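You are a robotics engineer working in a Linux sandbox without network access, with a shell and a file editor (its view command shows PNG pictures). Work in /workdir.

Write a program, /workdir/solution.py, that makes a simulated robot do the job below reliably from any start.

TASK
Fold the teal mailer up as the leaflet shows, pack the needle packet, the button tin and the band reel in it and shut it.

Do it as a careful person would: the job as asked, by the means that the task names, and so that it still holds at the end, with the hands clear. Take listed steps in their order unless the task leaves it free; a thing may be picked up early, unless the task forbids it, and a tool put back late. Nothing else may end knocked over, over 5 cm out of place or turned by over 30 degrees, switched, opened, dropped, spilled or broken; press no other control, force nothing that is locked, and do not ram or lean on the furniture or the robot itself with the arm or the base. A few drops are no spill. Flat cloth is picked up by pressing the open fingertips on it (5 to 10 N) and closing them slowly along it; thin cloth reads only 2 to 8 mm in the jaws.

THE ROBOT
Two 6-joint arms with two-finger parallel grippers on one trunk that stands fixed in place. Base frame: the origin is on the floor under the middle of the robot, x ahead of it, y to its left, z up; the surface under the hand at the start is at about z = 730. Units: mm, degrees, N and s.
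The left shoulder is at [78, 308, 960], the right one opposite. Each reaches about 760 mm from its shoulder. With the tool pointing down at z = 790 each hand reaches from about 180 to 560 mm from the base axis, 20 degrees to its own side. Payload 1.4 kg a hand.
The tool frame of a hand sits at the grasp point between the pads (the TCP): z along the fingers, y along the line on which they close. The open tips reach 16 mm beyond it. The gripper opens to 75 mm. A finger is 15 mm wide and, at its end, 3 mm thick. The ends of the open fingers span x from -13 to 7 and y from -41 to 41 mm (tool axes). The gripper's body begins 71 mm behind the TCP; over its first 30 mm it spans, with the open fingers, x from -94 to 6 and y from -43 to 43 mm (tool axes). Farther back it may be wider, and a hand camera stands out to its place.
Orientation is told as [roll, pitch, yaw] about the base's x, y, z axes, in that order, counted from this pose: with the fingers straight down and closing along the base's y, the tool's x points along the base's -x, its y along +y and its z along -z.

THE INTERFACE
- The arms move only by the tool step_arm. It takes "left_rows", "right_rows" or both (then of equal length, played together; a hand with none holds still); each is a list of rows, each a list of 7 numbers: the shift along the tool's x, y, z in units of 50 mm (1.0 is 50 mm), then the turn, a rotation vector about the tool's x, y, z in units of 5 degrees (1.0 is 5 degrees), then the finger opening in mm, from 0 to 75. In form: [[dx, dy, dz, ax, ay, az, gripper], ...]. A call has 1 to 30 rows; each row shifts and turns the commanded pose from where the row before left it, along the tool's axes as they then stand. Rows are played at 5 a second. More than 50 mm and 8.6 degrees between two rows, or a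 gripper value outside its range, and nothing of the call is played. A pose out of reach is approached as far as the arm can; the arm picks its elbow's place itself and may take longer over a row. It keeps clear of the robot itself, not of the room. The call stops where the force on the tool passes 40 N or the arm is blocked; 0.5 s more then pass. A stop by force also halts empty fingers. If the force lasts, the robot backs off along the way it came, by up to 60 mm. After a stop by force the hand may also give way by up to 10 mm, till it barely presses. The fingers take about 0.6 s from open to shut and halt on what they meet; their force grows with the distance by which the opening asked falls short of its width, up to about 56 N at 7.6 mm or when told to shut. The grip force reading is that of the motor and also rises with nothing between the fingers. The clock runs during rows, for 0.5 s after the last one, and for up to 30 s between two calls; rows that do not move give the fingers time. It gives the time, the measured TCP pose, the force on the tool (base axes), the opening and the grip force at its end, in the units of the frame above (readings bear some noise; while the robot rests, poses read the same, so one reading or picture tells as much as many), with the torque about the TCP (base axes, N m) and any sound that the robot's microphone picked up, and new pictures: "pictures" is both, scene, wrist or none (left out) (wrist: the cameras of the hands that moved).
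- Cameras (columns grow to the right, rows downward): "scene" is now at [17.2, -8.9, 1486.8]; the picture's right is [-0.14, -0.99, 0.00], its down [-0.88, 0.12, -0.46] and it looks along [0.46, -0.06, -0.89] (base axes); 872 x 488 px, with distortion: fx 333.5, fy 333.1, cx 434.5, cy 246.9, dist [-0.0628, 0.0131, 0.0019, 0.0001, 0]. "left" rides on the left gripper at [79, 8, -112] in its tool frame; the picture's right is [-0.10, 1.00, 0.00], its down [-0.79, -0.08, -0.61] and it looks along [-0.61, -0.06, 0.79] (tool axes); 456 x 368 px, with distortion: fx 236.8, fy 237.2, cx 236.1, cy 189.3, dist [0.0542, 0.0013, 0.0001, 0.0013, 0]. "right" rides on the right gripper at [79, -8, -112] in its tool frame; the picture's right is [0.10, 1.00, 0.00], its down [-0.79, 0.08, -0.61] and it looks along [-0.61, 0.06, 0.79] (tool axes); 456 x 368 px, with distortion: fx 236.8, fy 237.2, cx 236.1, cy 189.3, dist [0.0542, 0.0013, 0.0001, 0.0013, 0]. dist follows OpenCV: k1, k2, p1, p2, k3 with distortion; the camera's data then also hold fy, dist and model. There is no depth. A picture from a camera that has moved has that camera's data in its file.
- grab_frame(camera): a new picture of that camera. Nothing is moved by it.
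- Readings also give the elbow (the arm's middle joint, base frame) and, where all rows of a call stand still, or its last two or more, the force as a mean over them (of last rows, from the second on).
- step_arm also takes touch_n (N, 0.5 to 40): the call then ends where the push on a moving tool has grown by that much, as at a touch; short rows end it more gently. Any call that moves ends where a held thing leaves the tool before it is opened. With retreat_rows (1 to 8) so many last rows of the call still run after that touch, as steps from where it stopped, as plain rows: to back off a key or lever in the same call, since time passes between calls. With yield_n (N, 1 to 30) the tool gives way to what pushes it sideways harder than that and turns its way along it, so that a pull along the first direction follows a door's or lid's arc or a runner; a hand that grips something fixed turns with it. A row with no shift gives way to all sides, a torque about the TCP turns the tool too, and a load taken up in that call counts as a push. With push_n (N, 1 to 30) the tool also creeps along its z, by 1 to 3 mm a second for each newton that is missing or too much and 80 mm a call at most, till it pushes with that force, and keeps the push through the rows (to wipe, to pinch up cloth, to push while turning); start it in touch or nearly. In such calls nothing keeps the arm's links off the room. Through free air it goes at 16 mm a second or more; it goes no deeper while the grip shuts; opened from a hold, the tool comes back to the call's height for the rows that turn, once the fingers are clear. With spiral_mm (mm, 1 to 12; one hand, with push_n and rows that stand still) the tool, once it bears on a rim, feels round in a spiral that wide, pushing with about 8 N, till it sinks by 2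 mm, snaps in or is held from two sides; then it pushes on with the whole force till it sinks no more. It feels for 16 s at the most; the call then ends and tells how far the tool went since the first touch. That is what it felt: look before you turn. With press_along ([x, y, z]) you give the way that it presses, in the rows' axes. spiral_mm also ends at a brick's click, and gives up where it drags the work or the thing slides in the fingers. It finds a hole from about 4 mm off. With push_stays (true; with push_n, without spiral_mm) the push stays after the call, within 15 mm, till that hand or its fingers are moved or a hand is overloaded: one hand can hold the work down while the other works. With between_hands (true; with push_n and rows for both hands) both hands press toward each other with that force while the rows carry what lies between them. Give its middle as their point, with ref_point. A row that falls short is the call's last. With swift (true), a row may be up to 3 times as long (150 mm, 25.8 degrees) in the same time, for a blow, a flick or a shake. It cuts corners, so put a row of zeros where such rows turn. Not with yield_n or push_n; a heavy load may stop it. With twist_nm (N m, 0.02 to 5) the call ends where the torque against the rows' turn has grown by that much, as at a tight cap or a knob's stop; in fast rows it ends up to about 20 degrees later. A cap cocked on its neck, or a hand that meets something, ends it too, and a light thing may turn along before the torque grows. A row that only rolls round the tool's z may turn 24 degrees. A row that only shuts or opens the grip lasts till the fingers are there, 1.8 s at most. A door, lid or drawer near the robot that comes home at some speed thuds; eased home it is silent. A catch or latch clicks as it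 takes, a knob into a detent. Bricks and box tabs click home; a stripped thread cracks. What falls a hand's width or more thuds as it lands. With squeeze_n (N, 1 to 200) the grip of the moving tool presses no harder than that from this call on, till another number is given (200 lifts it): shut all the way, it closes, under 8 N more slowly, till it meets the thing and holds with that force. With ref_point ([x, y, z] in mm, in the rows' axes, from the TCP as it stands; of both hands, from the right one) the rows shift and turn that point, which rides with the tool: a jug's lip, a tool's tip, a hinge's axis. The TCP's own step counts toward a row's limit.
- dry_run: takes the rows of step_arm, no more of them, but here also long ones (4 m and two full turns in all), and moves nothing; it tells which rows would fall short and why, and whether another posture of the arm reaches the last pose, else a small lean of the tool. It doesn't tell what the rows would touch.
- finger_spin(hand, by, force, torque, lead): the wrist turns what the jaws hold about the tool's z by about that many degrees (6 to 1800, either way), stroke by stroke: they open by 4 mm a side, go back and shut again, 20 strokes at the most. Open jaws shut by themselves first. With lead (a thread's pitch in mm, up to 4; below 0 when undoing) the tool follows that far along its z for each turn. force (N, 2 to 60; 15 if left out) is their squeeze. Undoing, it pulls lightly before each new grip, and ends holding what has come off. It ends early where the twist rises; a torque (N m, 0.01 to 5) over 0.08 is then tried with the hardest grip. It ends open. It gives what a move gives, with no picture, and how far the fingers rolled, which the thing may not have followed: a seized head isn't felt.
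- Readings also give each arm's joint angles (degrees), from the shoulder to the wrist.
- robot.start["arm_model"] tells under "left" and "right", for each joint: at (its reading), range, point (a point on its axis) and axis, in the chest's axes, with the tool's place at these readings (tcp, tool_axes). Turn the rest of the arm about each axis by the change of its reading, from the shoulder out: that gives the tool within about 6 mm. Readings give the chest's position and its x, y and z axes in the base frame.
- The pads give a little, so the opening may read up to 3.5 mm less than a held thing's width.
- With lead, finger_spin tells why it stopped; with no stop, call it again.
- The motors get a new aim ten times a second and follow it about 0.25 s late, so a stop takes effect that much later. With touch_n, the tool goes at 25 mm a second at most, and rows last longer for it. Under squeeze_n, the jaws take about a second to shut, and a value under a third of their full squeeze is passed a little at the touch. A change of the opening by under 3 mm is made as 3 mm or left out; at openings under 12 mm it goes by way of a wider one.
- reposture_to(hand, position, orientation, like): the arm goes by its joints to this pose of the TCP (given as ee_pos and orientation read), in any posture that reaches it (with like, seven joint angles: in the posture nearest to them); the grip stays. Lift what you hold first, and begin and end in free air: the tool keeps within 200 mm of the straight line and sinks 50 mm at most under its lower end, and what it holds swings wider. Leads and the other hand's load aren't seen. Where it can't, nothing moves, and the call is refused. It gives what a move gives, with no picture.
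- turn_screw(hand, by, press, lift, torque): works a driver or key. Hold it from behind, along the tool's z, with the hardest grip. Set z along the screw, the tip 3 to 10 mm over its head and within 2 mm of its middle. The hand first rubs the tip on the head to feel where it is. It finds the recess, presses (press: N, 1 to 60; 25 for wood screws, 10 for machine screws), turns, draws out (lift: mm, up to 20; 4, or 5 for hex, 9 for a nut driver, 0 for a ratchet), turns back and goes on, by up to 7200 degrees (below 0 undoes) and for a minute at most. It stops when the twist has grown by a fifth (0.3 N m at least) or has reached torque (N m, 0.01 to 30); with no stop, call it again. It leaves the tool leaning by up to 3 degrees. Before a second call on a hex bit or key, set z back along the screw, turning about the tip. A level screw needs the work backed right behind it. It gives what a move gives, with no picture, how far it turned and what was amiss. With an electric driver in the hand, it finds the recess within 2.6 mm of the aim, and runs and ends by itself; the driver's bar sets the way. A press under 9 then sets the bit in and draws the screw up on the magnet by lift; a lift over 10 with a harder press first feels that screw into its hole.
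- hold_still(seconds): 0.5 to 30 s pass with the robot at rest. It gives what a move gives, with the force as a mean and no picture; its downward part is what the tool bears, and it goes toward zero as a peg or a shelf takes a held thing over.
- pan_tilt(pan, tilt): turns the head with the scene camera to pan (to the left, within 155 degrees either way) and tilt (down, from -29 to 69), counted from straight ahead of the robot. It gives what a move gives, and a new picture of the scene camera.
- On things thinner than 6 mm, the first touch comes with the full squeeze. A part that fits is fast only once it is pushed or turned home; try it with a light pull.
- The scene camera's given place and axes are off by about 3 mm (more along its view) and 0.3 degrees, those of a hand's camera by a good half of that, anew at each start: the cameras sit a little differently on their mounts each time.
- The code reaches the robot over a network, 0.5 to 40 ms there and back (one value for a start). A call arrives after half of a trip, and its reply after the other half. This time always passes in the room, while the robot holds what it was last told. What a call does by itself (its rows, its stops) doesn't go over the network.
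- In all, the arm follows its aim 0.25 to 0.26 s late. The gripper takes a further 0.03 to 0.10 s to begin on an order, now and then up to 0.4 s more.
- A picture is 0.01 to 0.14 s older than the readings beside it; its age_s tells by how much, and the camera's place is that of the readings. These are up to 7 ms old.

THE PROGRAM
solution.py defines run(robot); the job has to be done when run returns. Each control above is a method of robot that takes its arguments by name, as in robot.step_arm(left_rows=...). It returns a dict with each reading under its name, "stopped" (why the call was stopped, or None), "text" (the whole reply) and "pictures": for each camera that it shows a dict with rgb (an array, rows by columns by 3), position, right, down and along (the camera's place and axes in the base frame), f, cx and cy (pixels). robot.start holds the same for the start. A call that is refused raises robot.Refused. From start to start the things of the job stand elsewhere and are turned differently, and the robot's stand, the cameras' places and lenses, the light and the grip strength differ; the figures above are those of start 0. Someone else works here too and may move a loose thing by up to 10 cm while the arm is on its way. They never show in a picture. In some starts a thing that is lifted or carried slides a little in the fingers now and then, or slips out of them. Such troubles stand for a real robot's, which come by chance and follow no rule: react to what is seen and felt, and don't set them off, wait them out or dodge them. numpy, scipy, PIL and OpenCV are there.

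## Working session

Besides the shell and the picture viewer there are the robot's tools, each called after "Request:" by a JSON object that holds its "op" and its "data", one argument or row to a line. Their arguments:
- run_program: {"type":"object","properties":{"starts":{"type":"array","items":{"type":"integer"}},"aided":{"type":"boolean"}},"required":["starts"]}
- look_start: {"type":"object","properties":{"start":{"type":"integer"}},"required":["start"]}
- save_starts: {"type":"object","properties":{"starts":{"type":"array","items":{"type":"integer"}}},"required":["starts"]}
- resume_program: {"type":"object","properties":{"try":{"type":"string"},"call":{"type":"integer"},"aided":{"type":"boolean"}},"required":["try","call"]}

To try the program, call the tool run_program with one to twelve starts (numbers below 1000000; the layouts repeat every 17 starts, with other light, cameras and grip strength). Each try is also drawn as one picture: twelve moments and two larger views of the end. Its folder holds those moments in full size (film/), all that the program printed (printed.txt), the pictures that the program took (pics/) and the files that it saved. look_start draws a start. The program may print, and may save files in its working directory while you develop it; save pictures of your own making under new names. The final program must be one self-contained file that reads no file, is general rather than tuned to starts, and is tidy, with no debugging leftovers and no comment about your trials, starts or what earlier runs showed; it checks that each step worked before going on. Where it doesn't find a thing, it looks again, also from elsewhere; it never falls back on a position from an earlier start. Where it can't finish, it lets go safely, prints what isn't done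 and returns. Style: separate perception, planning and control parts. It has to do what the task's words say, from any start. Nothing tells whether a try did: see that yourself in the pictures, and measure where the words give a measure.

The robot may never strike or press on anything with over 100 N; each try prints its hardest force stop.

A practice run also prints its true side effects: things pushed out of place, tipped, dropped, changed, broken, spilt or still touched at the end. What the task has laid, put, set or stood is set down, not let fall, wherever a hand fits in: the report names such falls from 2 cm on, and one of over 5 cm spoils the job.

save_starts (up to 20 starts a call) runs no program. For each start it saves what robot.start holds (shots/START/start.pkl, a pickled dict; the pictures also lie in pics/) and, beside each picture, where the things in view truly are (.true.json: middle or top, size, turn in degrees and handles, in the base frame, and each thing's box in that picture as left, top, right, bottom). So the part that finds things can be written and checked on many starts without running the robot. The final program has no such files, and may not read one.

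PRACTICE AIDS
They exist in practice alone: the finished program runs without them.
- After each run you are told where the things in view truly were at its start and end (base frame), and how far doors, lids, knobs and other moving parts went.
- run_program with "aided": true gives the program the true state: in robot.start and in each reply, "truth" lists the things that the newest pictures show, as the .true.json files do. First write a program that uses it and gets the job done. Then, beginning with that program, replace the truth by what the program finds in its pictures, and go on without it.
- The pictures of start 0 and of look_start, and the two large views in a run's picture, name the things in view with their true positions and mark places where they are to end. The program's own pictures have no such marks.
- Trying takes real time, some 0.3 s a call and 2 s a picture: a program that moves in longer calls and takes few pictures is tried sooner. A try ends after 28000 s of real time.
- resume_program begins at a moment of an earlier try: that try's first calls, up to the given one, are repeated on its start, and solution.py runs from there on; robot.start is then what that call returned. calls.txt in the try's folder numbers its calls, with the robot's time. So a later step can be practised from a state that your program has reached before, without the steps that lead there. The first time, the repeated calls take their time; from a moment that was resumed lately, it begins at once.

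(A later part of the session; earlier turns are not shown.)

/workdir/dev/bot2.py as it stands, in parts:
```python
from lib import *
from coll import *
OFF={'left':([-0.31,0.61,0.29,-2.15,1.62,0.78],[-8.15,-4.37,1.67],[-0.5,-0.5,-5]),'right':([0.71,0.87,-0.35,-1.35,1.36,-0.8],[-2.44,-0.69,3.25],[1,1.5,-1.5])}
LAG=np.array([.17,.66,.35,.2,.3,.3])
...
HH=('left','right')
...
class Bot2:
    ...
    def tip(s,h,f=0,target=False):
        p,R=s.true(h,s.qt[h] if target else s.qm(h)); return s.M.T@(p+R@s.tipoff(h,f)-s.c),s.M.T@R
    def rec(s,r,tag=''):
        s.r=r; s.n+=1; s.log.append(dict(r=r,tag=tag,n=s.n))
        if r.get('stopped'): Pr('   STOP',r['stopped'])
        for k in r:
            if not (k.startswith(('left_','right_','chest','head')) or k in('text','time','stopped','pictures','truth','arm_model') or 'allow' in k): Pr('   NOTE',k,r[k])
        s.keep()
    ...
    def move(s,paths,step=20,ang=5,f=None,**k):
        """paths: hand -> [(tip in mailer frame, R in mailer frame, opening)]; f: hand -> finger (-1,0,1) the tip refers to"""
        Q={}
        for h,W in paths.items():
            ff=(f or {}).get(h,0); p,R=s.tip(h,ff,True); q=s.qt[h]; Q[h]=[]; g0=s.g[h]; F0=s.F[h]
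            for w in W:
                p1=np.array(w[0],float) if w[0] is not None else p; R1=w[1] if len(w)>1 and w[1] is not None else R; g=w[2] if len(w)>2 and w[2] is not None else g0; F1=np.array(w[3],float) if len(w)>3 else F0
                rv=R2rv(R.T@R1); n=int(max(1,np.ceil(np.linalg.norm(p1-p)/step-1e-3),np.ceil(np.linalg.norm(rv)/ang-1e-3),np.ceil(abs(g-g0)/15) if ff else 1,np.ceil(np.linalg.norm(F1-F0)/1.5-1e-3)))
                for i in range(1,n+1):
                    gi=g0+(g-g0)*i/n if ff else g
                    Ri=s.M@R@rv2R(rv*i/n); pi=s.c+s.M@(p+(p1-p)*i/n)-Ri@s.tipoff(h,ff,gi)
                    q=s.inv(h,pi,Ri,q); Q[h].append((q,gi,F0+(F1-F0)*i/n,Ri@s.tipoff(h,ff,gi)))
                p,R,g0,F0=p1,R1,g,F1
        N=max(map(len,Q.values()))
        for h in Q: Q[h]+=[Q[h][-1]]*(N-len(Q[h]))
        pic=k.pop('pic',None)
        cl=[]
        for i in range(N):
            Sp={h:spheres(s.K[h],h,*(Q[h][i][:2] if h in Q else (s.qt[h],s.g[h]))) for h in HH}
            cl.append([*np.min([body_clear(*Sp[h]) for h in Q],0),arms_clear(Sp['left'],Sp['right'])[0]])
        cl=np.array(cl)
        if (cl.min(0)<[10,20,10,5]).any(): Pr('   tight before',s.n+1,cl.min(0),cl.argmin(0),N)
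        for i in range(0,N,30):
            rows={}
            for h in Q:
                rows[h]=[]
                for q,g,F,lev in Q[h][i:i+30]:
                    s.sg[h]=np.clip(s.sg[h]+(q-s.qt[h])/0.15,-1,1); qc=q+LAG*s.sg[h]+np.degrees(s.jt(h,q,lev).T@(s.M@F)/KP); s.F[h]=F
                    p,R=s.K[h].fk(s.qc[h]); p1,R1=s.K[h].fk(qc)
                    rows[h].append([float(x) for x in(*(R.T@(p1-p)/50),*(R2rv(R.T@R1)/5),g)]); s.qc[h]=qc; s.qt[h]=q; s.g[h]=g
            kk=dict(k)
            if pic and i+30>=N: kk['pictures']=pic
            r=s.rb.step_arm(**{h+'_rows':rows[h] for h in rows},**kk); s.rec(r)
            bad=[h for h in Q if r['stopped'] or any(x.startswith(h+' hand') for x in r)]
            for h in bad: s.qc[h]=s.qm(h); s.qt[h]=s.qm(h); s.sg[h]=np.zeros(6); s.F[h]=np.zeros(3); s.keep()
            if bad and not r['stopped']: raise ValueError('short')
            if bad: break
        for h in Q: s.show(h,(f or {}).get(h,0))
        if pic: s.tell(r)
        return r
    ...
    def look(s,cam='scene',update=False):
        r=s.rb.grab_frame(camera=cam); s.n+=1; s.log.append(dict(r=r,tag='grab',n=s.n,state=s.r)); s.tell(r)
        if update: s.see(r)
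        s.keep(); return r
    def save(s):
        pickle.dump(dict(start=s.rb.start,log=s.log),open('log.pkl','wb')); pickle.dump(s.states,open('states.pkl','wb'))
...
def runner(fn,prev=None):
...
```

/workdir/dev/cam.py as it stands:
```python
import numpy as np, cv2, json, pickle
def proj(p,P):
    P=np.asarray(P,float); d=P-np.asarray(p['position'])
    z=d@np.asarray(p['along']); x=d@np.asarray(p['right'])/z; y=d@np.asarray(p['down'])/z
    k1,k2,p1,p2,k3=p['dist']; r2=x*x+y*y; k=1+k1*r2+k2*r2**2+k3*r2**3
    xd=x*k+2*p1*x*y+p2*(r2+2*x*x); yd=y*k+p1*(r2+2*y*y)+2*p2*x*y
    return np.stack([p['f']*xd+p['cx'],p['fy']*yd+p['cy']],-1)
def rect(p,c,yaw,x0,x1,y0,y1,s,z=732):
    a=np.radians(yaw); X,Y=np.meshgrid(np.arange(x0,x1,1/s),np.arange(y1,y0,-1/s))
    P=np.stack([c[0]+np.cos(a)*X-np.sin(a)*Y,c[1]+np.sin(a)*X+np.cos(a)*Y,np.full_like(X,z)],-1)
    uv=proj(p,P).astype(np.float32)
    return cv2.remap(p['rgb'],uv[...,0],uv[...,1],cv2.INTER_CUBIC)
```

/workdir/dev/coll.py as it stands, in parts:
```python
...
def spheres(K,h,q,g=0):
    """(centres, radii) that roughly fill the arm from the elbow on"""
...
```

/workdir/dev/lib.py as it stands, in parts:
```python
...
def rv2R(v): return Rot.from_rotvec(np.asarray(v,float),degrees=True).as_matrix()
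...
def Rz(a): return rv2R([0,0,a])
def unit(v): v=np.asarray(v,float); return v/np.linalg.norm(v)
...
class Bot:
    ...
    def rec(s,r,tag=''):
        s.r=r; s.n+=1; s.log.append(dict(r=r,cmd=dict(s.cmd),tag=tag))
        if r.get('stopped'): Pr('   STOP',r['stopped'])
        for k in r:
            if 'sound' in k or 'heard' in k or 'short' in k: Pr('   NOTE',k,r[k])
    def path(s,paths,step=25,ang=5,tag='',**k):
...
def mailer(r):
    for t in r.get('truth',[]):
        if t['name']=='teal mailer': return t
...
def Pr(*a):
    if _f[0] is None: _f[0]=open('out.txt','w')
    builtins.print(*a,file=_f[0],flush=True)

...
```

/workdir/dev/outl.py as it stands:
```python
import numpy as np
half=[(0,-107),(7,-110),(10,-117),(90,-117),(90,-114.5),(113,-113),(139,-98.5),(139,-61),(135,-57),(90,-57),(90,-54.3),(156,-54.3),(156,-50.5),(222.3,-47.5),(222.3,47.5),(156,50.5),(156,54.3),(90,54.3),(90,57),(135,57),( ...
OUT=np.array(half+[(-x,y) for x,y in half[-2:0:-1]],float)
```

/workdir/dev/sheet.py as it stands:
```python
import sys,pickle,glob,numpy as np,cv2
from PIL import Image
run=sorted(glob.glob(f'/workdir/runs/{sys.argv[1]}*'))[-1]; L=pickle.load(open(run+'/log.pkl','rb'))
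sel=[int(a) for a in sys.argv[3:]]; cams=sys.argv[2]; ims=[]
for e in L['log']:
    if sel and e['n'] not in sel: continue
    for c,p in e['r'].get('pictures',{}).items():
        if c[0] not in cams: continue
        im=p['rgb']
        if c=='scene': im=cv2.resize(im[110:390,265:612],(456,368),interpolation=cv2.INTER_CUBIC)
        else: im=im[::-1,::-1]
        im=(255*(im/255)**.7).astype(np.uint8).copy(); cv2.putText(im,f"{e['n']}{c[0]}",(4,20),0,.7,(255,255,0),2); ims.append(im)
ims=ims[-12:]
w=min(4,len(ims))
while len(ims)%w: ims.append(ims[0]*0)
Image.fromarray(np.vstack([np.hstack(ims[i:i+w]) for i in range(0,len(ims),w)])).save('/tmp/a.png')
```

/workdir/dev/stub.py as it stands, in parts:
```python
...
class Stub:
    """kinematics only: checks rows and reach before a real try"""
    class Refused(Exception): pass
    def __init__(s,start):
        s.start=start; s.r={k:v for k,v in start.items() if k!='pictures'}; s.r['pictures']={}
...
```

```bash
cd /workdir/dev; cat > top.py <<'E'
from cam import *
from PIL import Image
from outl import OUT
import sys
ims=[]
for i in range(17):
    st=pickle.load(open(f'/workdir/shots/{i}/start.pkl','rb')); p=st['pictures']['scene']
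    s=.3; im=rect(p,(0,0),-90,-650,650,100,950,s,730).copy(); im=(255*(im/255)**.75).astype(np.uint8)
    for x in range(200,950,100): cv2.line(im,(0,int((950-x)*s)),(im.shape[1],int((950-x)*s)),(255,255,0) if x in(300,700) else (120,120,255),1); cv2.putText(im,str(x),(0,int((950-x)*s)),0,.35,(255,0,0))
    cv2.polylines(im,[np.int32(np.c_[(OUT[:,0]+650)*s,(950-370-OUT[:,1])*s])],True,(255,0,0),1)
    cv2.putText(im,str(i),(340,24),0,.8,(255,0,0),2); ims.append(im)
ims+=[ims[0]*0]*3
Image.fromarray(np.vstack([np.hstack(ims[i:i+5]) for i in range(0,20,5)])).save('/tmp/a.png')
E
python3 top.py && echo ok
```

```text
ok
```

View /tmp/a.png

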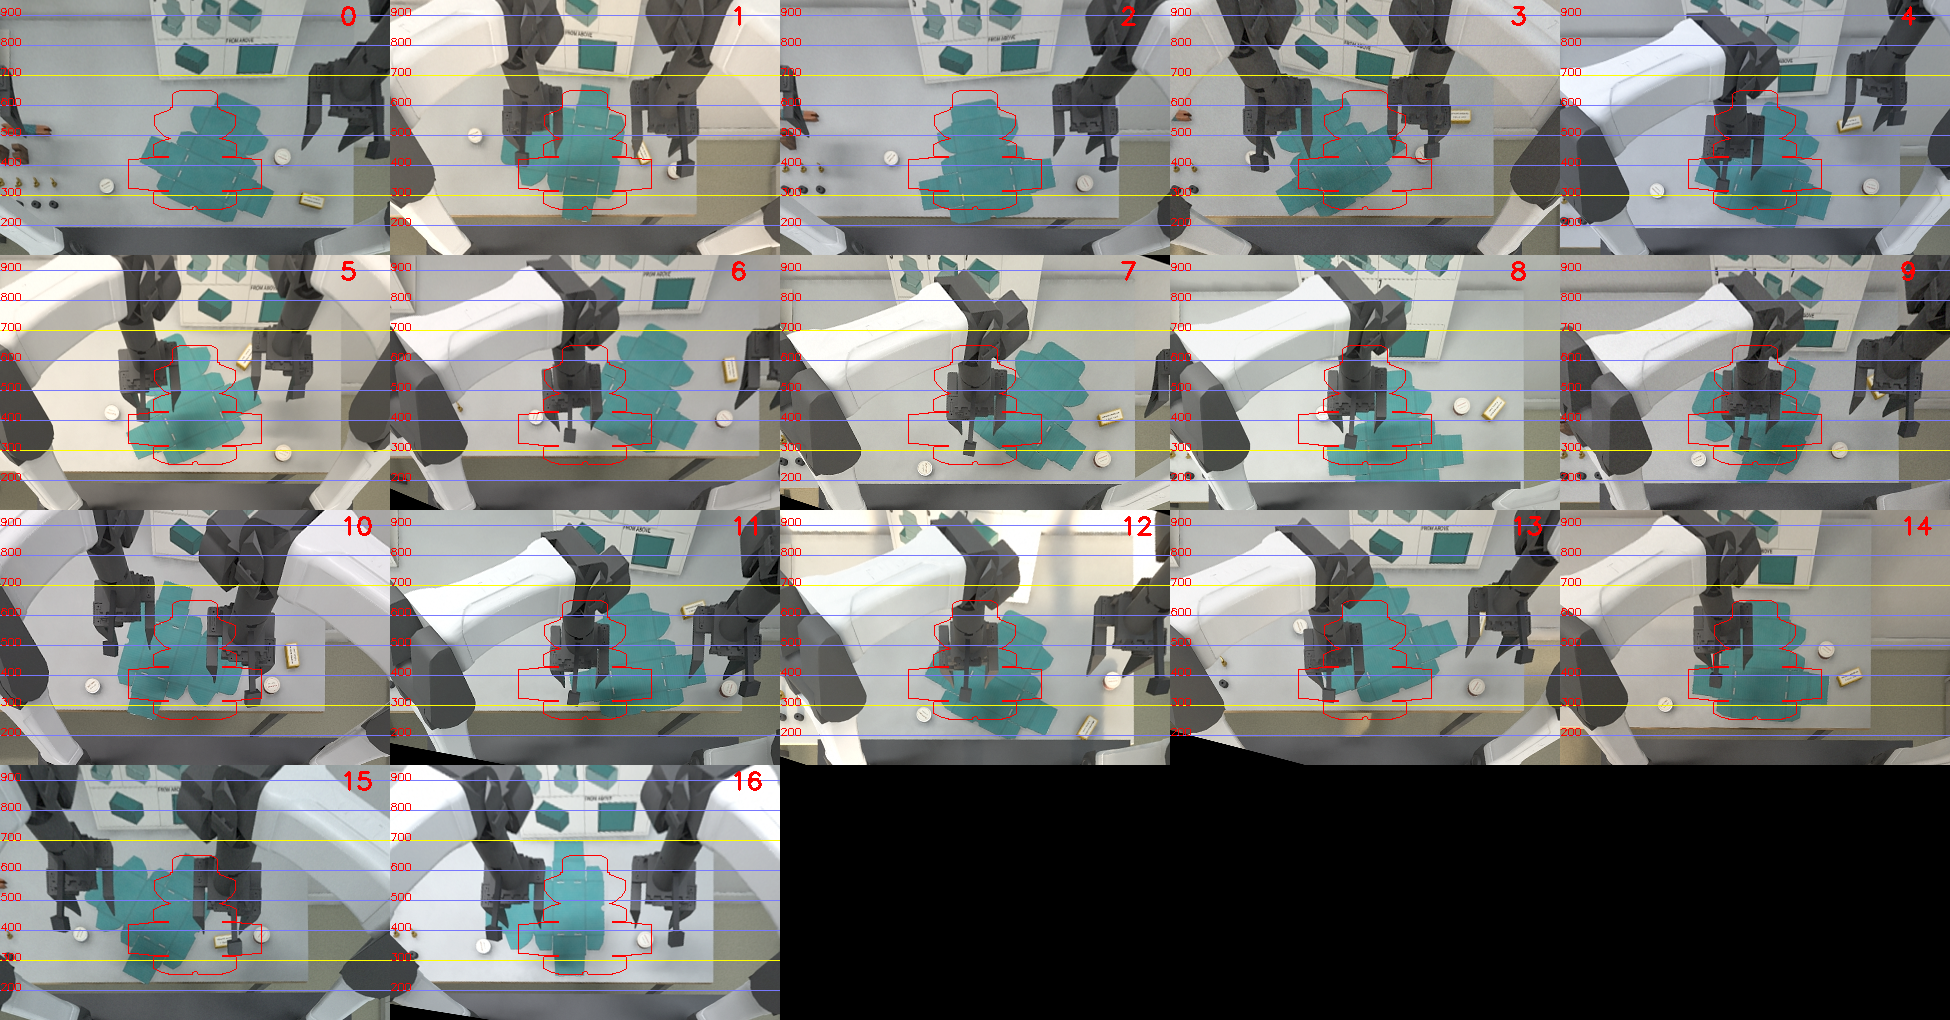

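```bash
cd /workdir; cat > dev/box.py <<'E'
from lib import *
from scipy.spatial import cKDTree
def mir(P): return [(-x,y) for x,y in P[::-1]]
def sym(P): return P+mir(P)
EAR=[(90,57),(135,57),(139,61),(139,98.5),(113,113),(90,114.5)]
WING=[(82,119.5),(95,122.5),(105,128.5),(120,143),(134.5,163),(134.5,196),(82,214.5)]
# name: parent, hinge point, outward direction, outline
PAN={'base':(None,(0,0),(1,0),sym([(93,-54),(93,54)])),
 'F':('base',(0,-54),(0,-1),sym([(90,-117),(90,-54)])),'B':('base',(0,54),(0,1),sym([(90,54),(90,117)])),
 'Lid':('B',(0,117),(0,1),sym([(82,117),(82,221.5)])),'Tk':('Lid',(0,221.5),(0,1),sym([(76.5,221.5),(76.5,255),(74,265),(68,272.5),(58,276.5),(50,277)]))}
for n,s in(('r',1),('l',-1)):
    m=lambda P:[(s*x,y) for x,y in P]
    PAN[n+'fe']=('F',(90*s,0),(s,0),m([(x,-y) for x,y in EAR])); PAN[n+'be']=('B',(90*s,0),(s,0),m(EAR)); PAN[n+'w']=('Lid',(82*s,0),(s,0),m(WING))
    PAN[n+'o']=('base',(93*s,0),(s,0),m([(93,-54.3),(156,-54.3),(156,54.3),(93,54.3)]))
    PAN[n+'t']=(n+'o',(156*s,0),(s,0),m([(156,-50.5),(163,-50.5),(163,50.5),(156,50.5)]))
    PAN[n+'i']=(n+'t',(163*s,0),(s,0),m([(163,-50.5),(222.3,-47.5),(222.3,47.5),(163,50.5)]))
def fill(P,d=3):
    P=np.array(P,np.float32); lo,hi=P.min(0),P.max(0)
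    G=[(x,y) for x in np.arange(lo[0],hi[0],d) for y in np.arange(lo[1],hi[1],d) if cv2.pointPolygonTest(P,(float(x),float(y)),False)>0]
    for a,b in zip(P,np.roll(P,1,0)): G+=list(np.linspace(a,b,int(np.linalg.norm(a-b)/d)+2))
    return np.c_[np.array(G),np.full(len(G),1.5)]
TREE={k:cKDTree(fill(v[3])) for k,v in PAN.items()}
def frames(A):
    T={}
    for k,(par,p,d,_) in PAN.items():
        if par is None: T[k]=(np.eye(3),np.zeros(3)); continue
        Q=rv2R(np.cross([*d,0],[0,0,1])*A.get(k,0)); p=np.array([*p,1.5]); R,t=T[par]; T[k]=(R@Q,t+R@(p-Q@p))
    return T
def on(A,k,x,y,out=0):
    """point of panel k (flat coordinates), 'out' mm off its outer face side"""
    R,t=frames(A)[k]; return R@[x,y,1.5-out]+t
def clear(A,C,r):
    return {k:(TREE[k].query((C-t)@R)[0]-r-1.5).min() for k,(R,t) in frames(A).items()}
E
python3 - <<'E'
import re
s=open('/workdir/dev/bot2.py').read()
s=s.replace("from coll import *","from coll import *\nimport box")
s=s.replace("""        cl=np.array(cl)
""","""        cl=np.array(cl)
        A=k.pop('A',getattr(s,'A',None))
        if A is not None and getattr(s.rb,'stub',0):
            worst={}
            for i in range(N):
                Ai=A(i/max(1,N-1)) if callable(A) else A
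                for h in HH:
                    C,r=spheres(s.K[h],h,*(Q[h][i][:2] if h in Q else (s.qt[h],s.g[h]))); C=(C-s.c)@s.M
                    far=np.ones(len(r),bool); far[[13,14,15,21,22,23]]=False
                    for kk,v in {**box.clear(Ai,C[far],r[far]),'table':(C[far,2]-r[far]).min()}.items():
                        if v<min(8,worst.get(h[0]+':'+kk,(99,))[0]): worst[h[0]+':'+kk]=(round(v),i)
            if worst: Pr('   near before',s.n+1,N,worst)
        if getattr(s.rb,'stub',0):
            for h in Q:
                qq=np.array([x[0] for x in Q[h]]); mg=np.minimum(qq-s.K[h].rng[:,0],s.K[h].rng[:,1]-qq).min(0)
                if mg.min()<8: Pr('   joint before',s.n+1,h,mg.argmin()+1,mg.min().round())
""")
s=s.replace("        if bad: break\n","        if bad: break\n")
open('/workdir/dev/bot2.py','w').write(s)
s=open('/workdir/dev/stub.py').read()
s=s.replace("    class Refused","    stub=1\n    class Refused")
open('/workdir/dev/stub.py','w').write(s)
E
cat > dev/ex.py <<'E'
from bot2 import *
from box import on
X,Y,Z=np.eye(3)
def other(h): return 'left' if h=='right' else 'right'
def Rx(a): return rv2R([a,0,0])
def Ry(a): return rv2R([0,a,0])
def walkR(az,t,pitch,yaw,roll):
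    R=T(az,t,roll); d=T(az,90)[:,2]; x=R[:,0]
    R=rv2R(np.cross(x,[0,0,-1.])*pitch)@R
    return rv2R(np.cross(x,d)*yaw)@R
def hold(b,h,p,R,g,F=18,via=()):
    p=np.array([*p,3.])
    b.go(h,*via,(p+Z*50,R,g),step=35,ang=7)
    b.go(h,(p+Z*10,),(p+Z*2,),(None,None,None,-Z*F),step=12)
def unhold(b,h,up=50):
    p,R=b.tip(h,0,True); b.go(h,(None,None,None,Z*0),(p+Z*up,),step=20)
def walk(b,h,E,az,roll,F=4,pic=None,g=75):
    """get the lower finger under the edge point E; az is the way the fingers push"""
    W=lambda t,p,y: walkR(az,t,p,y,roll); d=T(az,90)[:,2]; f=-int(np.sign(W(15,0,0)[2,1])); E=np.array([*E,0.])
    go=lambda *W,**k: b.go(h,*W,f=f,**k)
    go((E-d*12+Z*40,W(12,0,-8),g),step=30,ang=7)
    go((E-d*10+Z*8,),(E-d*10,None,None,-Z),step=8)
    go((E-d,None,None,d-Z),(None,None,None,d*F-Z),step=4)
    go((None,None,None,d*F),(E-d+Z*7,),step=2,pic=pic)
    go((None,W(12,22,-8)),(None,W(12,22,12)),(None,W(35,22,12)),pic=pic)
    go((E+d*8+Z*7,W(45,10,5),None,d*2),step=4,pic=pic)
    return f
E
cat > solution.py <<'E'
import sys; sys.path.insert(0,'/workdir/dev')
from ex import *
def main(b):
    b.A={}
    b.go('right',([260,100,200],T(0,10),75),([170,180,100],T(70,15,70),75),step=35,ang=7)
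    hold(b,'left',(-15,-8),T(-85,35),60,20)
    f=walk(b,'right',(134.5,180),90,90,pic='wrist')
    go=lambda *W,**k: b.go('right',*W,f=f,**k)
    def P(a,x): return on({'B':a},'B',x,178,3)
    def R(a): return Rx(a*.9)@Rz(np.interp(a,[0,40,90],[0,-10,-15]))@T(90,np.interp(a,[0,15,45,90],[45,55,65,70]),90)
    for seq in ((4,8,12,16),(20,25,30,35),(40,50,60),(70,80,90)):
        go(*[(P(a,np.interp(a,[0,16,45],[124,118,105])),R(a),np.interp(a,[0,45,90],[75,60,30]),Z*0) for a in seq],step=25,ang=12,pic='both',A=lambda u:{'B':np.interp(u,[0,1],[seq[0],seq[-1]])})
run=runner(main)
E
sed -i 's/np.linalg.norm(rv)\/ang/np.linalg.norm(rv)\/min(ang,7)/' dev/bot2.py; python3 dev/stub.py 14
```

```text
^^^^^^^^^^^^^^
  File "/workdir/dev/bot2.py", line 100, in go
    def go(s,h,*W,f=0,**k): return s.move({h:list(W)},f={h:f},**k)
  File "/workdir/dev/bot2.py", line 51, in move
    q=s.inv(h,pi,Ri,q); Q[h].append((q,gi,F0+(F1-F0)*i/n,Ri@s.tipoff(h,ff,gi)))
  File "/workdir/dev/bot2.py", line 26, in inv
    if e>1 or (q<K.rng[:,0]+2).any() or (q>K.rng[:,1]-2).any(): raise ValueError(f'unreachable {h} {p} {q} {e}')
ValueError: unreachable right [ 539.9 -136.5  793.7] [13.2 79.  20.3 79.4 76.8 11. ] 14.51039441684177

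last #3 l tip [-77.8 -72.4 -55.9] err [-62.8 -64.4 -60.9] F [ 0. -0.  0.] o 60.0
```

```bash
cd /workdir; cat >> dev/ex.py <<'E'
def drag(b,h,goal,yaw,R,p=(0,10),g=70,F=12,mu=.4):
    hold(b,h,p,R,g,F)
    Q=b.M.T@Rz(yaw); t=b.M.T@(np.array([*goal,730.])-b.c); p0=np.array([*p,5.]); p1=Q@p0+t; u=unit(p1-p0)
    b.go(h,(None,None,None,u*mu*F-Z*F),(p1,Q@R),(None,None,None,-Z*F),step=10,ang=4)
    unhold(b,h); b.look('scene',True); Pr('  now',b.m['centre'],b.m['yaw'])
E
cat > solution.py <<'E'
import sys; sys.path.insert(0,'/workdir/dev')
from ex import *
def main(b):
    b.A={}
    drag(b,'left',(335,0),-90,T(-85,20))
    b.go('right',([260,100,200],T(0,10),75),([170,180,100],T(70,15,70),75),step=35,ang=7)
    hold(b,'left',(-15,-8),T(-85,35),60,20)
    f=walk(b,'right',(134.5,180),90,90,pic='wrist')
    go=lambda *W,**k: b.go('right',*W,f=f,**k)
    def P(a,x): return on({'B':a},'B',x,178,3)
    def R(a): return Rx(a*.9)@Rz(np.interp(a,[0,40,90],[0,-10,-15]))@T(90,np.interp(a,[0,15,45,90],[45,55,65,70]),90)
    for seq in ((4,8,12,16),(20,25,30,35),(40,50,60),(70,80,90)):
        go(*[(P(a,np.interp(a,[0,16,45],[124,118,105])),R(a),np.interp(a,[0,45,90],[75,60,30]),Z*0) for a in seq],step=25,ang=12,pic='both',A=lambda u:{'B':np.interp(u,[0,1],[seq[0],seq[-1]])})
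run=runner(main)
E
python3 - <<'E'
s=open('/workdir/dev/ex.py').read()
s=s.replace("    unhold(b,h); b.look('scene',True);","    unhold(b,h)\n    if getattr(b.rb,'stub',0): m=mailer(b.rb.r); m['centre']=[*goal,731]; m['yaw']=yaw\n    b.look('scene',True);")
open('/workdir/dev/ex.py','w').write(s)
E
python3 dev/stub.py 14
```

```text
  now [335, 0, 731] -90
   near before 17 5 {'r:rw': (5, 4)}
   joint before 17 right 4 7.0
^^^^^
  File "/workdir/dev/bot2.py", line 100, in go
    def go(s,h,*W,f=0,**k): return s.move({h:list(W)},f={h:f},**k)
  File "/workdir/dev/bot2.py", line 51, in move
    q=s.inv(h,pi,Ri,q); Q[h].append((q,gi,F0+(F1-F0)*i/n,Ri@s.tipoff(h,ff,gi)))
  File "/workdir/dev/bot2.py", line 26, in inv
    if e>1 or (q<K.rng[:,0]+2).any() or (q>K.rng[:,1]-2).any(): raise ValueError(f'unreachable {h} {p} {q} {e}')
ValueError: unreachable right [ 418.9 -110.2  856.2] [  5.   43.4 141.3 -90.4  30.2  31.4] 0.003254083526246121

last #17 r tip [106.  114.9 102.3] err [ 1.  -3.7 -5.1] F [-0.  0. -0.] o 50.0
```

```bash
cd /workdir; cat > solution.py <<'E'
import sys; sys.path.insert(0,'/workdir/dev')
from ex import *
def main(b):
    b.A={}
    drag(b,'left',(335,0),-90,T(-85,20))
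    b.go('right',([260,100,200],T(0,10),75),([170,180,100],T(70,15,70),75),step=35,ang=7)
    hold(b,'left',(-15,-8),T(-85,35),60,20)
    f=walk(b,'right',(134.5,180),90,90,pic='wrist')
    go=lambda *W,**k: b.go('right',*W,f=f,**k)
    def P(a): return on({'B':a},'B',np.interp(a,[0,16,60,90],[124,120,115,108]),178,np.interp(a,[0,16,60,90],[3,6,5,2]))
    def R(a): return T(np.interp(a,[0,45,140],[90,80,75]),np.interp(a,[0,15,45,90],[45,55,58,55]),90-a*.9)
    def sweep(seq): go(*[(P(a),R(a),np.interp(a,[0,45,90],[75,60,40]),Z*0) for a in seq],step=25,ang=12,pic='both',A=lambda u:{'B':np.interp(u,[0,1],[seq[0],seq[-1]])}); b.A={'B':seq[-1]}
    for seq in ((4,8,12,16),(20,25,30,35),(40,50,60),(70,80)): sweep(seq)
    unhold(b,'left',30); b.go('left',([-150,-30,40],T(-85,45)))
    hold(b,'left',(-135,-60),T(-85,40),70,20)
    for seq in ((90,100,110),(120,130,140),(143,)): sweep(seq)
    b.rec(b.rb.hold_still(seconds=15))
    sweep((130,120,110,100,90,80)); go(([190,76,130],None,60),pic='both'); b.look()
run=runner(main)
E
python3 dev/stub.py 14
```

```text
  now [335, 0, 731] -90
   near before 18 4 {'r:rw': (4, 3)}
   near before 19 16 {'r:rw': (4, 15)}
   near before 20 7 {'r:rw': (4, 6)}
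   near before 21 2 {'r:rw': (4, 1)}
   near before 22 19 {'r:rw': (4, 18)}
   near before 23 6 {'r:rw': (2, 5), 'l:lw': (7, 5)}
   near before 24 6 {'l:lw': (-9, 0)}
   joint before 24 right 3 6.0
   joint before 25 right 3 4.0
   near before 27 12 {'l:lw': (-8, 3), 'r:rw': (-4, 0)}
last #28 r tip [190.3  79.  135.9] err [0.3 3.  5.9] F [ 0. -0.  0.] o 60.0
```

```bash
cd /workdir; sed -i 's/(-135,-60),T(-85,40),70/(-131,-55),T(-88,52),70/; s/\[-150,-30,40\],T(-85,45)/[-150,-30,50],T(-88,52)/' solution.py; python3 dev/stub.py 14
```

```text
  now [335, 0, 731] -90
   near before 18 4 {'r:rw': (4, 3)}
   near before 19 16 {'r:rw': (4, 15)}
   near before 20 7 {'r:rw': (4, 6)}
   near before 21 1 {'r:rw': (4, 0)}
   near before 22 19 {'r:rw': (4, 18), 'l:table': (0, 4)}
   near before 23 6 {'l:table': (0, 0), 'r:rw': (2, 5), 'l:lw': (2, 5)}
   near before 24 6 {'l:lw': (-3, 0), 'l:table': (0, 0)}
   joint before 24 right 3 6.0
   near before 25 1 {'l:table': (0, 0)}
   joint before 25 right 3 4.0
   near before 27 12 {'l:table': (0, 0), 'r:rw': (-4, 0), 'l:lw': (-8, 3)}
   near before 28 4 {'l:table': (0, 0)}
last #28 r tip [190.3  79.  135.9] err [0.3 3.  5.9] F [ 0. -0.  0.] o 60.0
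```

```bash
cd /workdir; sed -i 's/(-131,-55),T(-88,52),70/(-172,0),T(-88,38),72/; s/\[-150,-30,50\],T(-88,52)/[-170,0,50],T(-88,38)/' solution.py; python3 dev/stub.py 14
```

```text
  now [335, 0, 731] -90
   near before 18 4 {'r:rw': (4, 3)}
   near before 19 16 {'r:rw': (4, 15)}
   near before 20 8 {'r:rw': (4, 7)}
   near before 21 1 {'r:rw': (4, 0)}
   near before 22 19 {'r:rw': (4, 18)}
   near before 23 6 {'l:lw': (5, 0), 'r:rw': (2, 5)}
   near before 24 6 {'l:lw': (7, 2)}
   joint before 24 right 3 6.0
   joint before 25 right 3 4.0
   near before 27 12 {'l:lw': (5, 9), 'r:rw': (-4, 0)}
last #28 r tip [190.3  79.  135.9] err [0.3 3.  5.9] F [ 0. -0.  0.] o 60.0
```

Request:
{"op": "run_program", "data": {
  "starts": [14],
  "aided": true
}}

```text
start 14: the program ran to its end; ended at 12 s after 4 calls; force stops 0; side effects: none; picture: runs/020_start14/film.png
truly, at the start (base frame, mm): teal mailer middle [373.0, -12.0, 731.0], turned -94.0 degrees; needle packet middle [395.0, -305.0, 738.0], turned -67.0 degrees; teal mailer inside top [377.0, -13.0, 733.0], turned -94.0 degrees; button tin middle [302.0, 300.0, 738.0], turned -44.0 degrees; band reel middle [483.0, -226.0, 738.0], turned -127.0 degrees; teal mailer left front ear middle [298.0, 108.0, 731.0], turned to -0.0 degrees (shut 90.0, open 0.0); teal mailer left outer wall middle [382.0, 112.0, 731.0], turned to -0.0 degrees (shut 90.0, open 0.0); teal mailer front wall middle [288.0, -6.0, 731.0], turned to 0.0 degrees (shut 90.0, open 0.0); teal mailer left wall top middle [385.0, 147.0, 731.0], turned to 0.0 degrees (shut 90.0, open 0.0); teal mailer left inner wall middle [388.0, 181.0, 731.0], turned to 0.0 degrees (shut 90.0, open 0.0); teal mailer left back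 ear middle [465.0, 95.0, 731.0], turned to 0.0 degrees (shut 90.0, open 0.0); teal mailer back wall middle [458.0, -19.0, 731.0], turned to -0.0 degrees (shut 90.0, open 0.0); teal mailer right front ear middle [280.0, -119.0, 731.0], turned to -0.0 degrees (shut 90.0, open 0.0); teal mailer right outer wall middle [363.0, -137.0, 731.0], turned to -0.0 degrees (shut 90.0, open 0.0); teal mailer left lid wing middle [550.0, 79.0, 731.0], turned to 0.0 degrees (shut 90.0, open 0.0); teal mailer lid middle [542.0, -26.0, 731.0], turned to -0.0 degrees (shut 90.0, open 0.0)
truly, at the end (base frame, mm): teal mailer middle [348.0, -5.0, 732.0], turned -93.0 degrees; needle packet middle [395.0, -305.0, 738.0], turned -67.0 degrees; teal mailer inside top [352.0, -5.0, 733.0], turned -93.0 degrees; button tin middle [302.0, 300.0, 738.0], turned -44.0 degrees; band reel middle [483.0, -226.0, 738.0], turned -127.0 degrees; teal mailer front wall middle [263.0, 0.0, 732.0], turned to 0.1 degrees (shut 90.0, open 0.0); teal mailer back wall middle [434.0, -9.0, 732.0], turned to 0.0 degrees (shut 90.0, open 0.0); teal mailer left outer wall middle [355.0, 120.0, 732.0], turned to 0.1 degrees (shut 90.0, open 0.0); teal mailer left front ear middle [270.0, 113.0, 732.0], turned to 0.0 degrees (shut 90.0, open 0.0); teal mailer right outer wall middle [342.0, -129.0, 732.0], turned to 0.1 degrees (shut 90.0, open 0.0); teal mailer left back ear middle [438.0, 105.0, 732.0], turned to 0.0 degrees (shut 90.0, open 0.0); teal mailer right front ear middle [259.0, -114.0, 732.0], turned to 0.0 degrees (shut 90.0, open 0.0); teal mailer left wall top middle [357.0, 155.0, 732.0], turned to -0.0 degrees (shut 90.0, open 0.0); teal mailer right back ear middle [427.0, -122.0, 732.0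], turned to 0.0 degrees (shut 90.0, open 0.0); teal mailer right wall top middle [340.0, -164.0, 732.0], turned to 0.0 degrees (shut 90.0, open 0.0); teal mailer lid middle [518.0, -13.0, 732.0], turned to -0.0 degrees (shut 90.0, open 0.0)
truly, parts that move: teal mailer left front ear turns from 90 (shut) to 0 (open) degrees: -0 at the start, -0 to -0 on the way, 0 at the end; teal mailer left outer wall turns from 90 (shut) to 0 (open) degrees: -0 at the start, -0 to 0.1 on the way, 0.1 at the end; teal mailer front wall turns from 90 (shut) to 0 (open) degrees: 0 at the start, 0 to 0.1 on the way, 0.1 at the end; teal mailer left wall top turns from 90 (shut) to 0 (open) degrees: 0 at the start, 0 to 0 on the way, -0 at the end; teal mailer left inner wall turns from 90 (shut) to 0 (open) degrees: 0 at the start, 0 to 0 on the way, 0 at the end; teal mailer left back ear turns from 90 (shut) to 0 (open) degrees: 0 at the start, 0 to 0 on the way, 0 at the end; teal mailer back wall turns from 90 (shut) to 0 (open) degrees: -0 at the start, -0 to -0 on the way, 0 at the end; teal mailer right front ear turns from 90 (shut) to 0 (open) degrees: -0 at the start, -0 to -0 on the way, 0 at the end
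```

```bash
cd /workdir; cat runs/020_start14/out.txt; python3 dev/sheet.py 020 s && echo ok
```

```text
#1 l tip [-1.4  8.6 52.6] err [-1.4 -1.4 -0.4] F [ 0.2 -0.1  0.3] o 70.0
#2 l tip [-1.5  7.3  3.7] err [-1.5 -2.7 -1.3] F [  0.5  -0.1 -13.5] o 69.9
#3 l tip [-12.1 -27.8   5.2] err [-2.1  0.9  0.2] F [ -0.3  -0.3 -10.6] o 69.9
#4 l tip [-10.1 -29.6  54.5] err [-0.1 -0.8 -0.5] F [-0.8 -0.2  3.1] o 70.0
Traceback (most recent call last):
  File "/workdir/dev/bot2.py", line 120, in run
    try: fn(b)
         ~~^^^
  File "solution.py", line 5, in main
    drag(b,'left',(335,0),-90,T(-85,20))
    ~~~~^^^^^^^^^^^^^^^^^^^^^^^^^^^^^^^^
  File "/workdir/dev/ex.py", line 33, in drag
    if getattr(b.rb,'stub',0): m=mailer(b.rb.r); m['centre']=[*goal,731]; m['yaw']=yaw
                                 ~~~~~~^^^^^^^^
  File "/workdir/dev/lib.py", line 86, in mailer
    for t in r.get('truth',[]):
             ^^^^^
AttributeError: 'function' object has no attribute 'get'
Traceback (most recent call last):
  File "/workdir/dev/sheet.py", line 15, in <module>
    while len(ims)%w: ims.append(ims[0]*0)
          ~~~~~~~~^~
ZeroDivisionError: integer modulo by zero
```

```bash
cd /workdir; sed -i "s/getattr(\(.\).rb,'stub',0)/getattr(\1.rb,'stub',0)==1/g" dev/ex.py dev/bot2.py; cat > solution.py <<'E'
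import sys; sys.path.insert(0,'/workdir/dev')
from ex import *
def main(b):
    sg=1
    for name,R,g,F in (('vert open 4',T(-45,0),70,4),('vert open 12',T(-45,0),70,12),('vert closed 8',T(-45,0),0,8),('cam35 8',T(-85,35),70,8),('body25 8',T(-85,-15),70,8),('side30 closed 8',T(-85,30,-60),0,8)):
        Pr(name)
        b.go('left',([0,10,30],R,g),step=35,ang=7); b.go('left',([0,10,10],),([0,10,4],),(None,None,None,-Z*F),step=10)
        p0=b.tip('left')[0]
        b.go('left',([0,10-sg*50,4],),step=5); p1=b.tip('left')[0]
        b.go('left',(p1*[1,1,0]+Z*4,),(None,None,None,Z*0),(p1+Z*30,)); Pr('   finger moved',p1-p0); b.look('scene',True); sg=-sg
run=runner(main)
E
python3 dev/stub.py 14
```

```text
vert open 4
   finger moved [  3.6 -45.7  11.4]
vert open 12
   finger moved [ 2.3 50.9 -4.2]
vert closed 8
   finger moved [  3.4 -44.5  13.2]
cam35 8
   finger moved [ 2.8 51.6 -2.2]
body25 8
^^^^^^^^
  File "/workdir/dev/bot2.py", line 100, in go
    def go(s,h,*W,f=0,**k): return s.move({h:list(W)},f={h:f},**k)
  File "/workdir/dev/bot2.py", line 51, in move
    q=s.inv(h,pi,Ri,q); Q[h].append((q,gi,F0+(F1-F0)*i/n,Ri@s.tipoff(h,ff,gi)))
  File "/workdir/dev/bot2.py", line 26, in inv
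    if e>1 or (q<K.rng[:,0]+2).any() or (q>K.rng[:,1]-2).any(): raise ValueError(f'unreachable {h} {p} {q} {e}')
ValueError: unreachable left [383.  -16.8 775.5] [ 50.2  80.3  25.   87.7  97.8 -38.9] 0.0007134777124838404

last #19 l tip [-26.3  30.9  -7.6] err [-2.4 -3.4 -5.9] F [ 0.  0. -0.] o 70.0
```

```bash
cd /workdir; sed -i "s/('body25 8',T(-85,-15),70,8),/('cam15 20',T(-85,15),70,20),/; s/T(-85,30,-60)/T(-85,30,-80)/" solution.py; python3 dev/stub.py 14 | tail -3
```

```text
   finger moved [ 1.5 51.9 -2.6]
last #29 l tip [-24.   40.7  -8.3] err [-2.2 -3.4 -5.8] F [ 0. -0.  0.] o 0.0
```

Request:
{"op": "run_program", "data": {
  "starts": [14],
  "aided": true
}}

```text
start 14: the program ran to its end; ended at 58 s after 30 calls; force stops 0; side effects: none; picture: runs/021_start14/film.png
truly, at the start (base frame, mm): teal mailer middle [373.0, -12.0, 731.0], turned -94.0 degrees; needle packet middle [395.0, -305.0, 738.0], turned -67.0 degrees; teal mailer inside top [377.0, -13.0, 733.0], turned -94.0 degrees; button tin middle [302.0, 300.0, 738.0], turned -44.0 degrees; band reel middle [483.0, -226.0, 738.0], turned -127.0 degrees; teal mailer left front ear middle [298.0, 108.0, 731.0], turned to -0.0 degrees (shut 90.0, open 0.0); teal mailer left outer wall middle [382.0, 112.0, 731.0], turned to -0.0 degrees (shut 90.0, open 0.0); teal mailer front wall middle [288.0, -6.0, 731.0], turned to 0.0 degrees (shut 90.0, open 0.0); teal mailer left wall top middle [385.0, 147.0, 731.0], turned to 0.0 degrees (shut 90.0, open 0.0); teal mailer left inner wall middle [388.0, 181.0, 731.0], turned to 0.0 degrees (shut 90.0, open 0.0); teal mailer left back ear middle [465.0, 95.0, 731.0], turned to 0.0 degrees (shut 90.0, open 0.0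); teal mailer back wall middle [458.0, -19.0, 731.0], turned to -0.0 degrees (shut 90.0, open 0.0); teal mailer right front ear middle [280.0, -119.0, 731.0], turned to -0.0 degrees (shut 90.0, open 0.0); teal mailer right outer wall middle [363.0, -137.0, 731.0], turned to -0.0 degrees (shut 90.0, open 0.0); teal mailer left lid wing middle [550.0, 79.0, 731.0], turned to 0.0 degrees (shut 90.0, open 0.0); teal mailer lid middle [542.0, -26.0, 731.0], turned to -0.0 degrees (shut 90.0, open 0.0)
truly, at the end (base frame, mm): teal mailer middle [378.0, -24.0, 731.0], turned -96.0 degrees; needle packet middle [395.0, -305.0, 738.0], turned -67.0 degrees; teal mailer inside top [382.0, -24.0, 733.0], turned -96.0 degrees; button tin middle [302.0, 300.0, 738.0], turned -44.0 degrees; band reel middle [483.0, -226.0, 738.0], turned -127.0 degrees; teal mailer back wall middle [463.0, -33.0, 732.0], turned to 0.0 degrees (shut 90.0, open 0.0); teal mailer front wall middle [293.0, -15.0, 732.0], turned to 0.1 degrees (shut 90.0, open 0.0); teal mailer left outer wall middle [391.0, 101.0, 732.0], turned to 0.1 degrees (shut 90.0, open 0.0); teal mailer left back ear middle [473.0, 81.0, 732.0], turned to 0.0 degrees (shut 90.0, open 0.0); teal mailer right outer wall middle [365.0, -148.0, 732.0], turned to 0.3 degrees (shut 90.0, open 0.0); teal mailer left front ear middle [306.0, 98.0, 732.0], turned to 0.0 degrees (shut 90.0, open 0.0); teal mailer right back ear middle [450.0, -146.0, 732.0], turned to 0.2 degrees (shut 90.0, open 0.0); teal mailer left wall top middle [394.0, 135.0, 732.0], turned to 0.0 degrees (shut 90.0, open 0.0); teal mailer right front ear middle [283.0, -128.0, 732.0], turned to 0.0 degrees (shut 90.0, open 0.0); teal mailer lid middle [547.0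, -41.0, 732.0], turned to -0.0 degrees (shut 90.0, open 0.0); teal mailer right wall top middle [362.0, -183.0, 732.0], turned to 0.0 degrees (shut 90.0, open 0.0)
truly, parts that move: teal mailer left front ear turns from 90 (shut) to 0 (open) degrees: -0 at the start, -0 to -0 on the way, 0 at the end; teal mailer left outer wall turns from 90 (shut) to 0 (open) degrees: -0 at the start, -0 to 0.3 on the way, 0.1 at the end; teal mailer front wall turns from 90 (shut) to 0 (open) degrees: 0 at the start, 0 to 0.1 on the way, 0.1 at the end; teal mailer left wall top turns from 90 (shut) to 0 (open) degrees: 0 at the start, 0 to 0 on the way, 0 at the end; teal mailer left inner wall turns from 90 (shut) to 0 (open) degrees: 0 at the start, 0 to 0 on the way, 0 at the end; teal mailer left back ear turns from 90 (shut) to 0 (open) degrees: 0 at the start, 0 to 0 on the way, 0 at the end; teal mailer back wall turns from 90 (shut) to 0 (open) degrees: -0 at the start, -0 to 0.1 on the way, 0 at the end; teal mailer right front ear turns from 90 (shut) to 0 (open) degrees: -0 at the start, -0 to -0 on the way, 0 at the end
```

```bash
cd /workdir; awk '/^#/{n=substr($1,2)+0; if(n%6==4||n%6==3)print; next}{print}' runs/021_start14/out.txt
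```

```text
vert open 4
#3 l tip [  6.4 -26.3   5.4] err [ 6.4 13.7  1.4] F [-0.4 -1.5 -3.4] o 69.9
#4 l tip [  4.9 -25.9  34.4] err [-1.5  0.4 -1. ] F [0.4 0.2 2.2] o 70.0
   finger moved [  5.9 -34.3   1.8]
      [  3.8 -25.8   1. ] -1.0 tilt 0 
vert open 12
#9 l tip [-0.3 25.2 32. ] err [ 1.9 -0.9 -2.5] F [0.2 0.2 1.8] o 70.0
   finger moved [-2.4 16.2  1.2]
      [-1. 12.  1.] 0.0 tilt 0 
vert closed 8
   finger moved [  5.4 -23.8   1.3]
      [  2.5 -16.8   1. ] 0.0 tilt 0 
cam35 8
#16 l tip [-2.1  8.  28.6] err [-2.1 -2.  -1.4] F [-0.3 -0.1  2.1] o 70.4
   finger moved [ 1.7 32.3  1.3]
      [ 4.1 21.4  1. ] -1.0 tilt 0 
cam15 20
#21 l tip [ 0.6  8.3 29.6] err [ 0.6 -1.7 -0.4] F [-0.6 -0.3  1.4] o 70.4
#22 l tip [-3.   5.6  2.4] err [-3.  -4.4 -1.6] F [  0.2   0.2 -21.8] o 70.3
   finger moved [-0.8 -5.8  6. ]
      [0. 0. 2.] 0.0 tilt 0 
side30 closed 8
#27 l tip [-1.2  6.5  2. ] err [-1.2 -3.5 -2. ] F [-0.3 -0.  -7.2] o 0.0
#28 l tip [-2.2 25.1  1.6] err [ -2.2 -34.9  -2.4] F [-0.8  3.4 -7.5] o 0.0
   finger moved [-1.1 18.6 -0.4]
      [ 1.4 15.2  1. ] 0.0 tilt 0 
```

```bash
cd /workdir; python3 - <<'E'
s=open('/workdir/dev/ex.py').read()
s=s[:s.index('def drag')]+'''def drag(b,goal,yaw,F=5,mu=.45,gain=1.25,y=10,d=65,Rs=None):
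    Q=Rz(gain*(yaw-b.m['yaw'])); t=gain*b.M.T@(np.array([*goal,730.])-b.c)
    P={'left':np.array([-d,y,3.]),'right':np.array([d,y,3.])}; R=Rs or {'left':T(-60,30),'right':T(60,30)}
    b.move({h:[(P[h]+Z*50,R[h],0)] for h in P},step=35,ang=7)
    b.move({h:[(P[h]+Z*8,),(P[h]+Z,),(None,None,None,-Z*F)] for h in P},step=12)
    P1={h:Q@P[h]+t for h in P}
    b.move({h:[(P[h]+Z+(P1[h]-P[h])*.1,None,None,unit(P1[h]-P[h])*mu*F-Z*F),(P1[h]+Z,),(None,None,None,-Z*F),(None,None,None,Z*0),(P1[h]+Z*40,)] for h in P},step=10)
    if getattr(b.rb,'stub',0)==1: m=mailer(b.rb.r); m['centre']=[*goal,731]; m['yaw']=yaw
    b.look('scene',True); Pr('  now',b.m['centre'],b.m['yaw'])
'''
open('/workdir/dev/ex.py','w').write(s)
E
cat > solution.py <<'E'
import sys; sys.path.insert(0,'/workdir/dev')
from ex import *
def main(b):
    b.A={}
    drag(b,(335,0),-90)
    b.go('right',([160,100,120],T(50,20,20),75),([170,180,100],T(70,15,70),75),step=35,ang=7)
    hold(b,'left',(-15,-8),T(-85,35),60,20)
    f=walk(b,'right',(134.5,180),90,90,pic='wrist')
    go=lambda *W,**k: b.go('right',*W,f=f,**k)
    def P(a): return on({'B':a},'B',np.interp(a,[0,16,60,90],[124,120,115,108]),178,np.interp(a,[0,16,60,90],[3,6,5,2]))
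    def R(a): return T(np.interp(a,[0,45,140],[90,80,75]),np.interp(a,[0,15,45,90],[45,55,58,55]),90-a*.9)
    def sweep(seq): go(*[(P(a),R(a),np.interp(a,[0,45,90],[75,60,40]),Z*0) for a in seq],step=25,ang=12,pic='both',A=lambda u:{'B':np.interp(u,[0,1],[seq[0],seq[-1]])}); b.A={'B':seq[-1]}
    for seq in ((4,8,12,16),(20,25,30,35),(40,50,60),(70,80)): sweep(seq)
    unhold(b,'left',30); b.go('left',([-170,0,50],T(-88,38)))
    hold(b,'left',(-172,0),T(-88,38),72,20)
    for seq in ((90,100,110),(120,130,140),(143,)): sweep(seq)
    b.rec(b.rb.hold_still(seconds=15))
    sweep((130,120,110,100,90,80)); go(([190,76,130],None,60),pic='both'); b.look()
run=runner(main)
E
python3 dev/stub.py 14 | grep -v near
```

```text
  now [335, 0, 731] -90
   joint before 23 right 3 6.0
   joint before 24 right 3 4.0
last #27 r tip [190.3  79.  135.9] err [0.3 3.  5.9] F [ 0. -0.  0.] o 60.0
```

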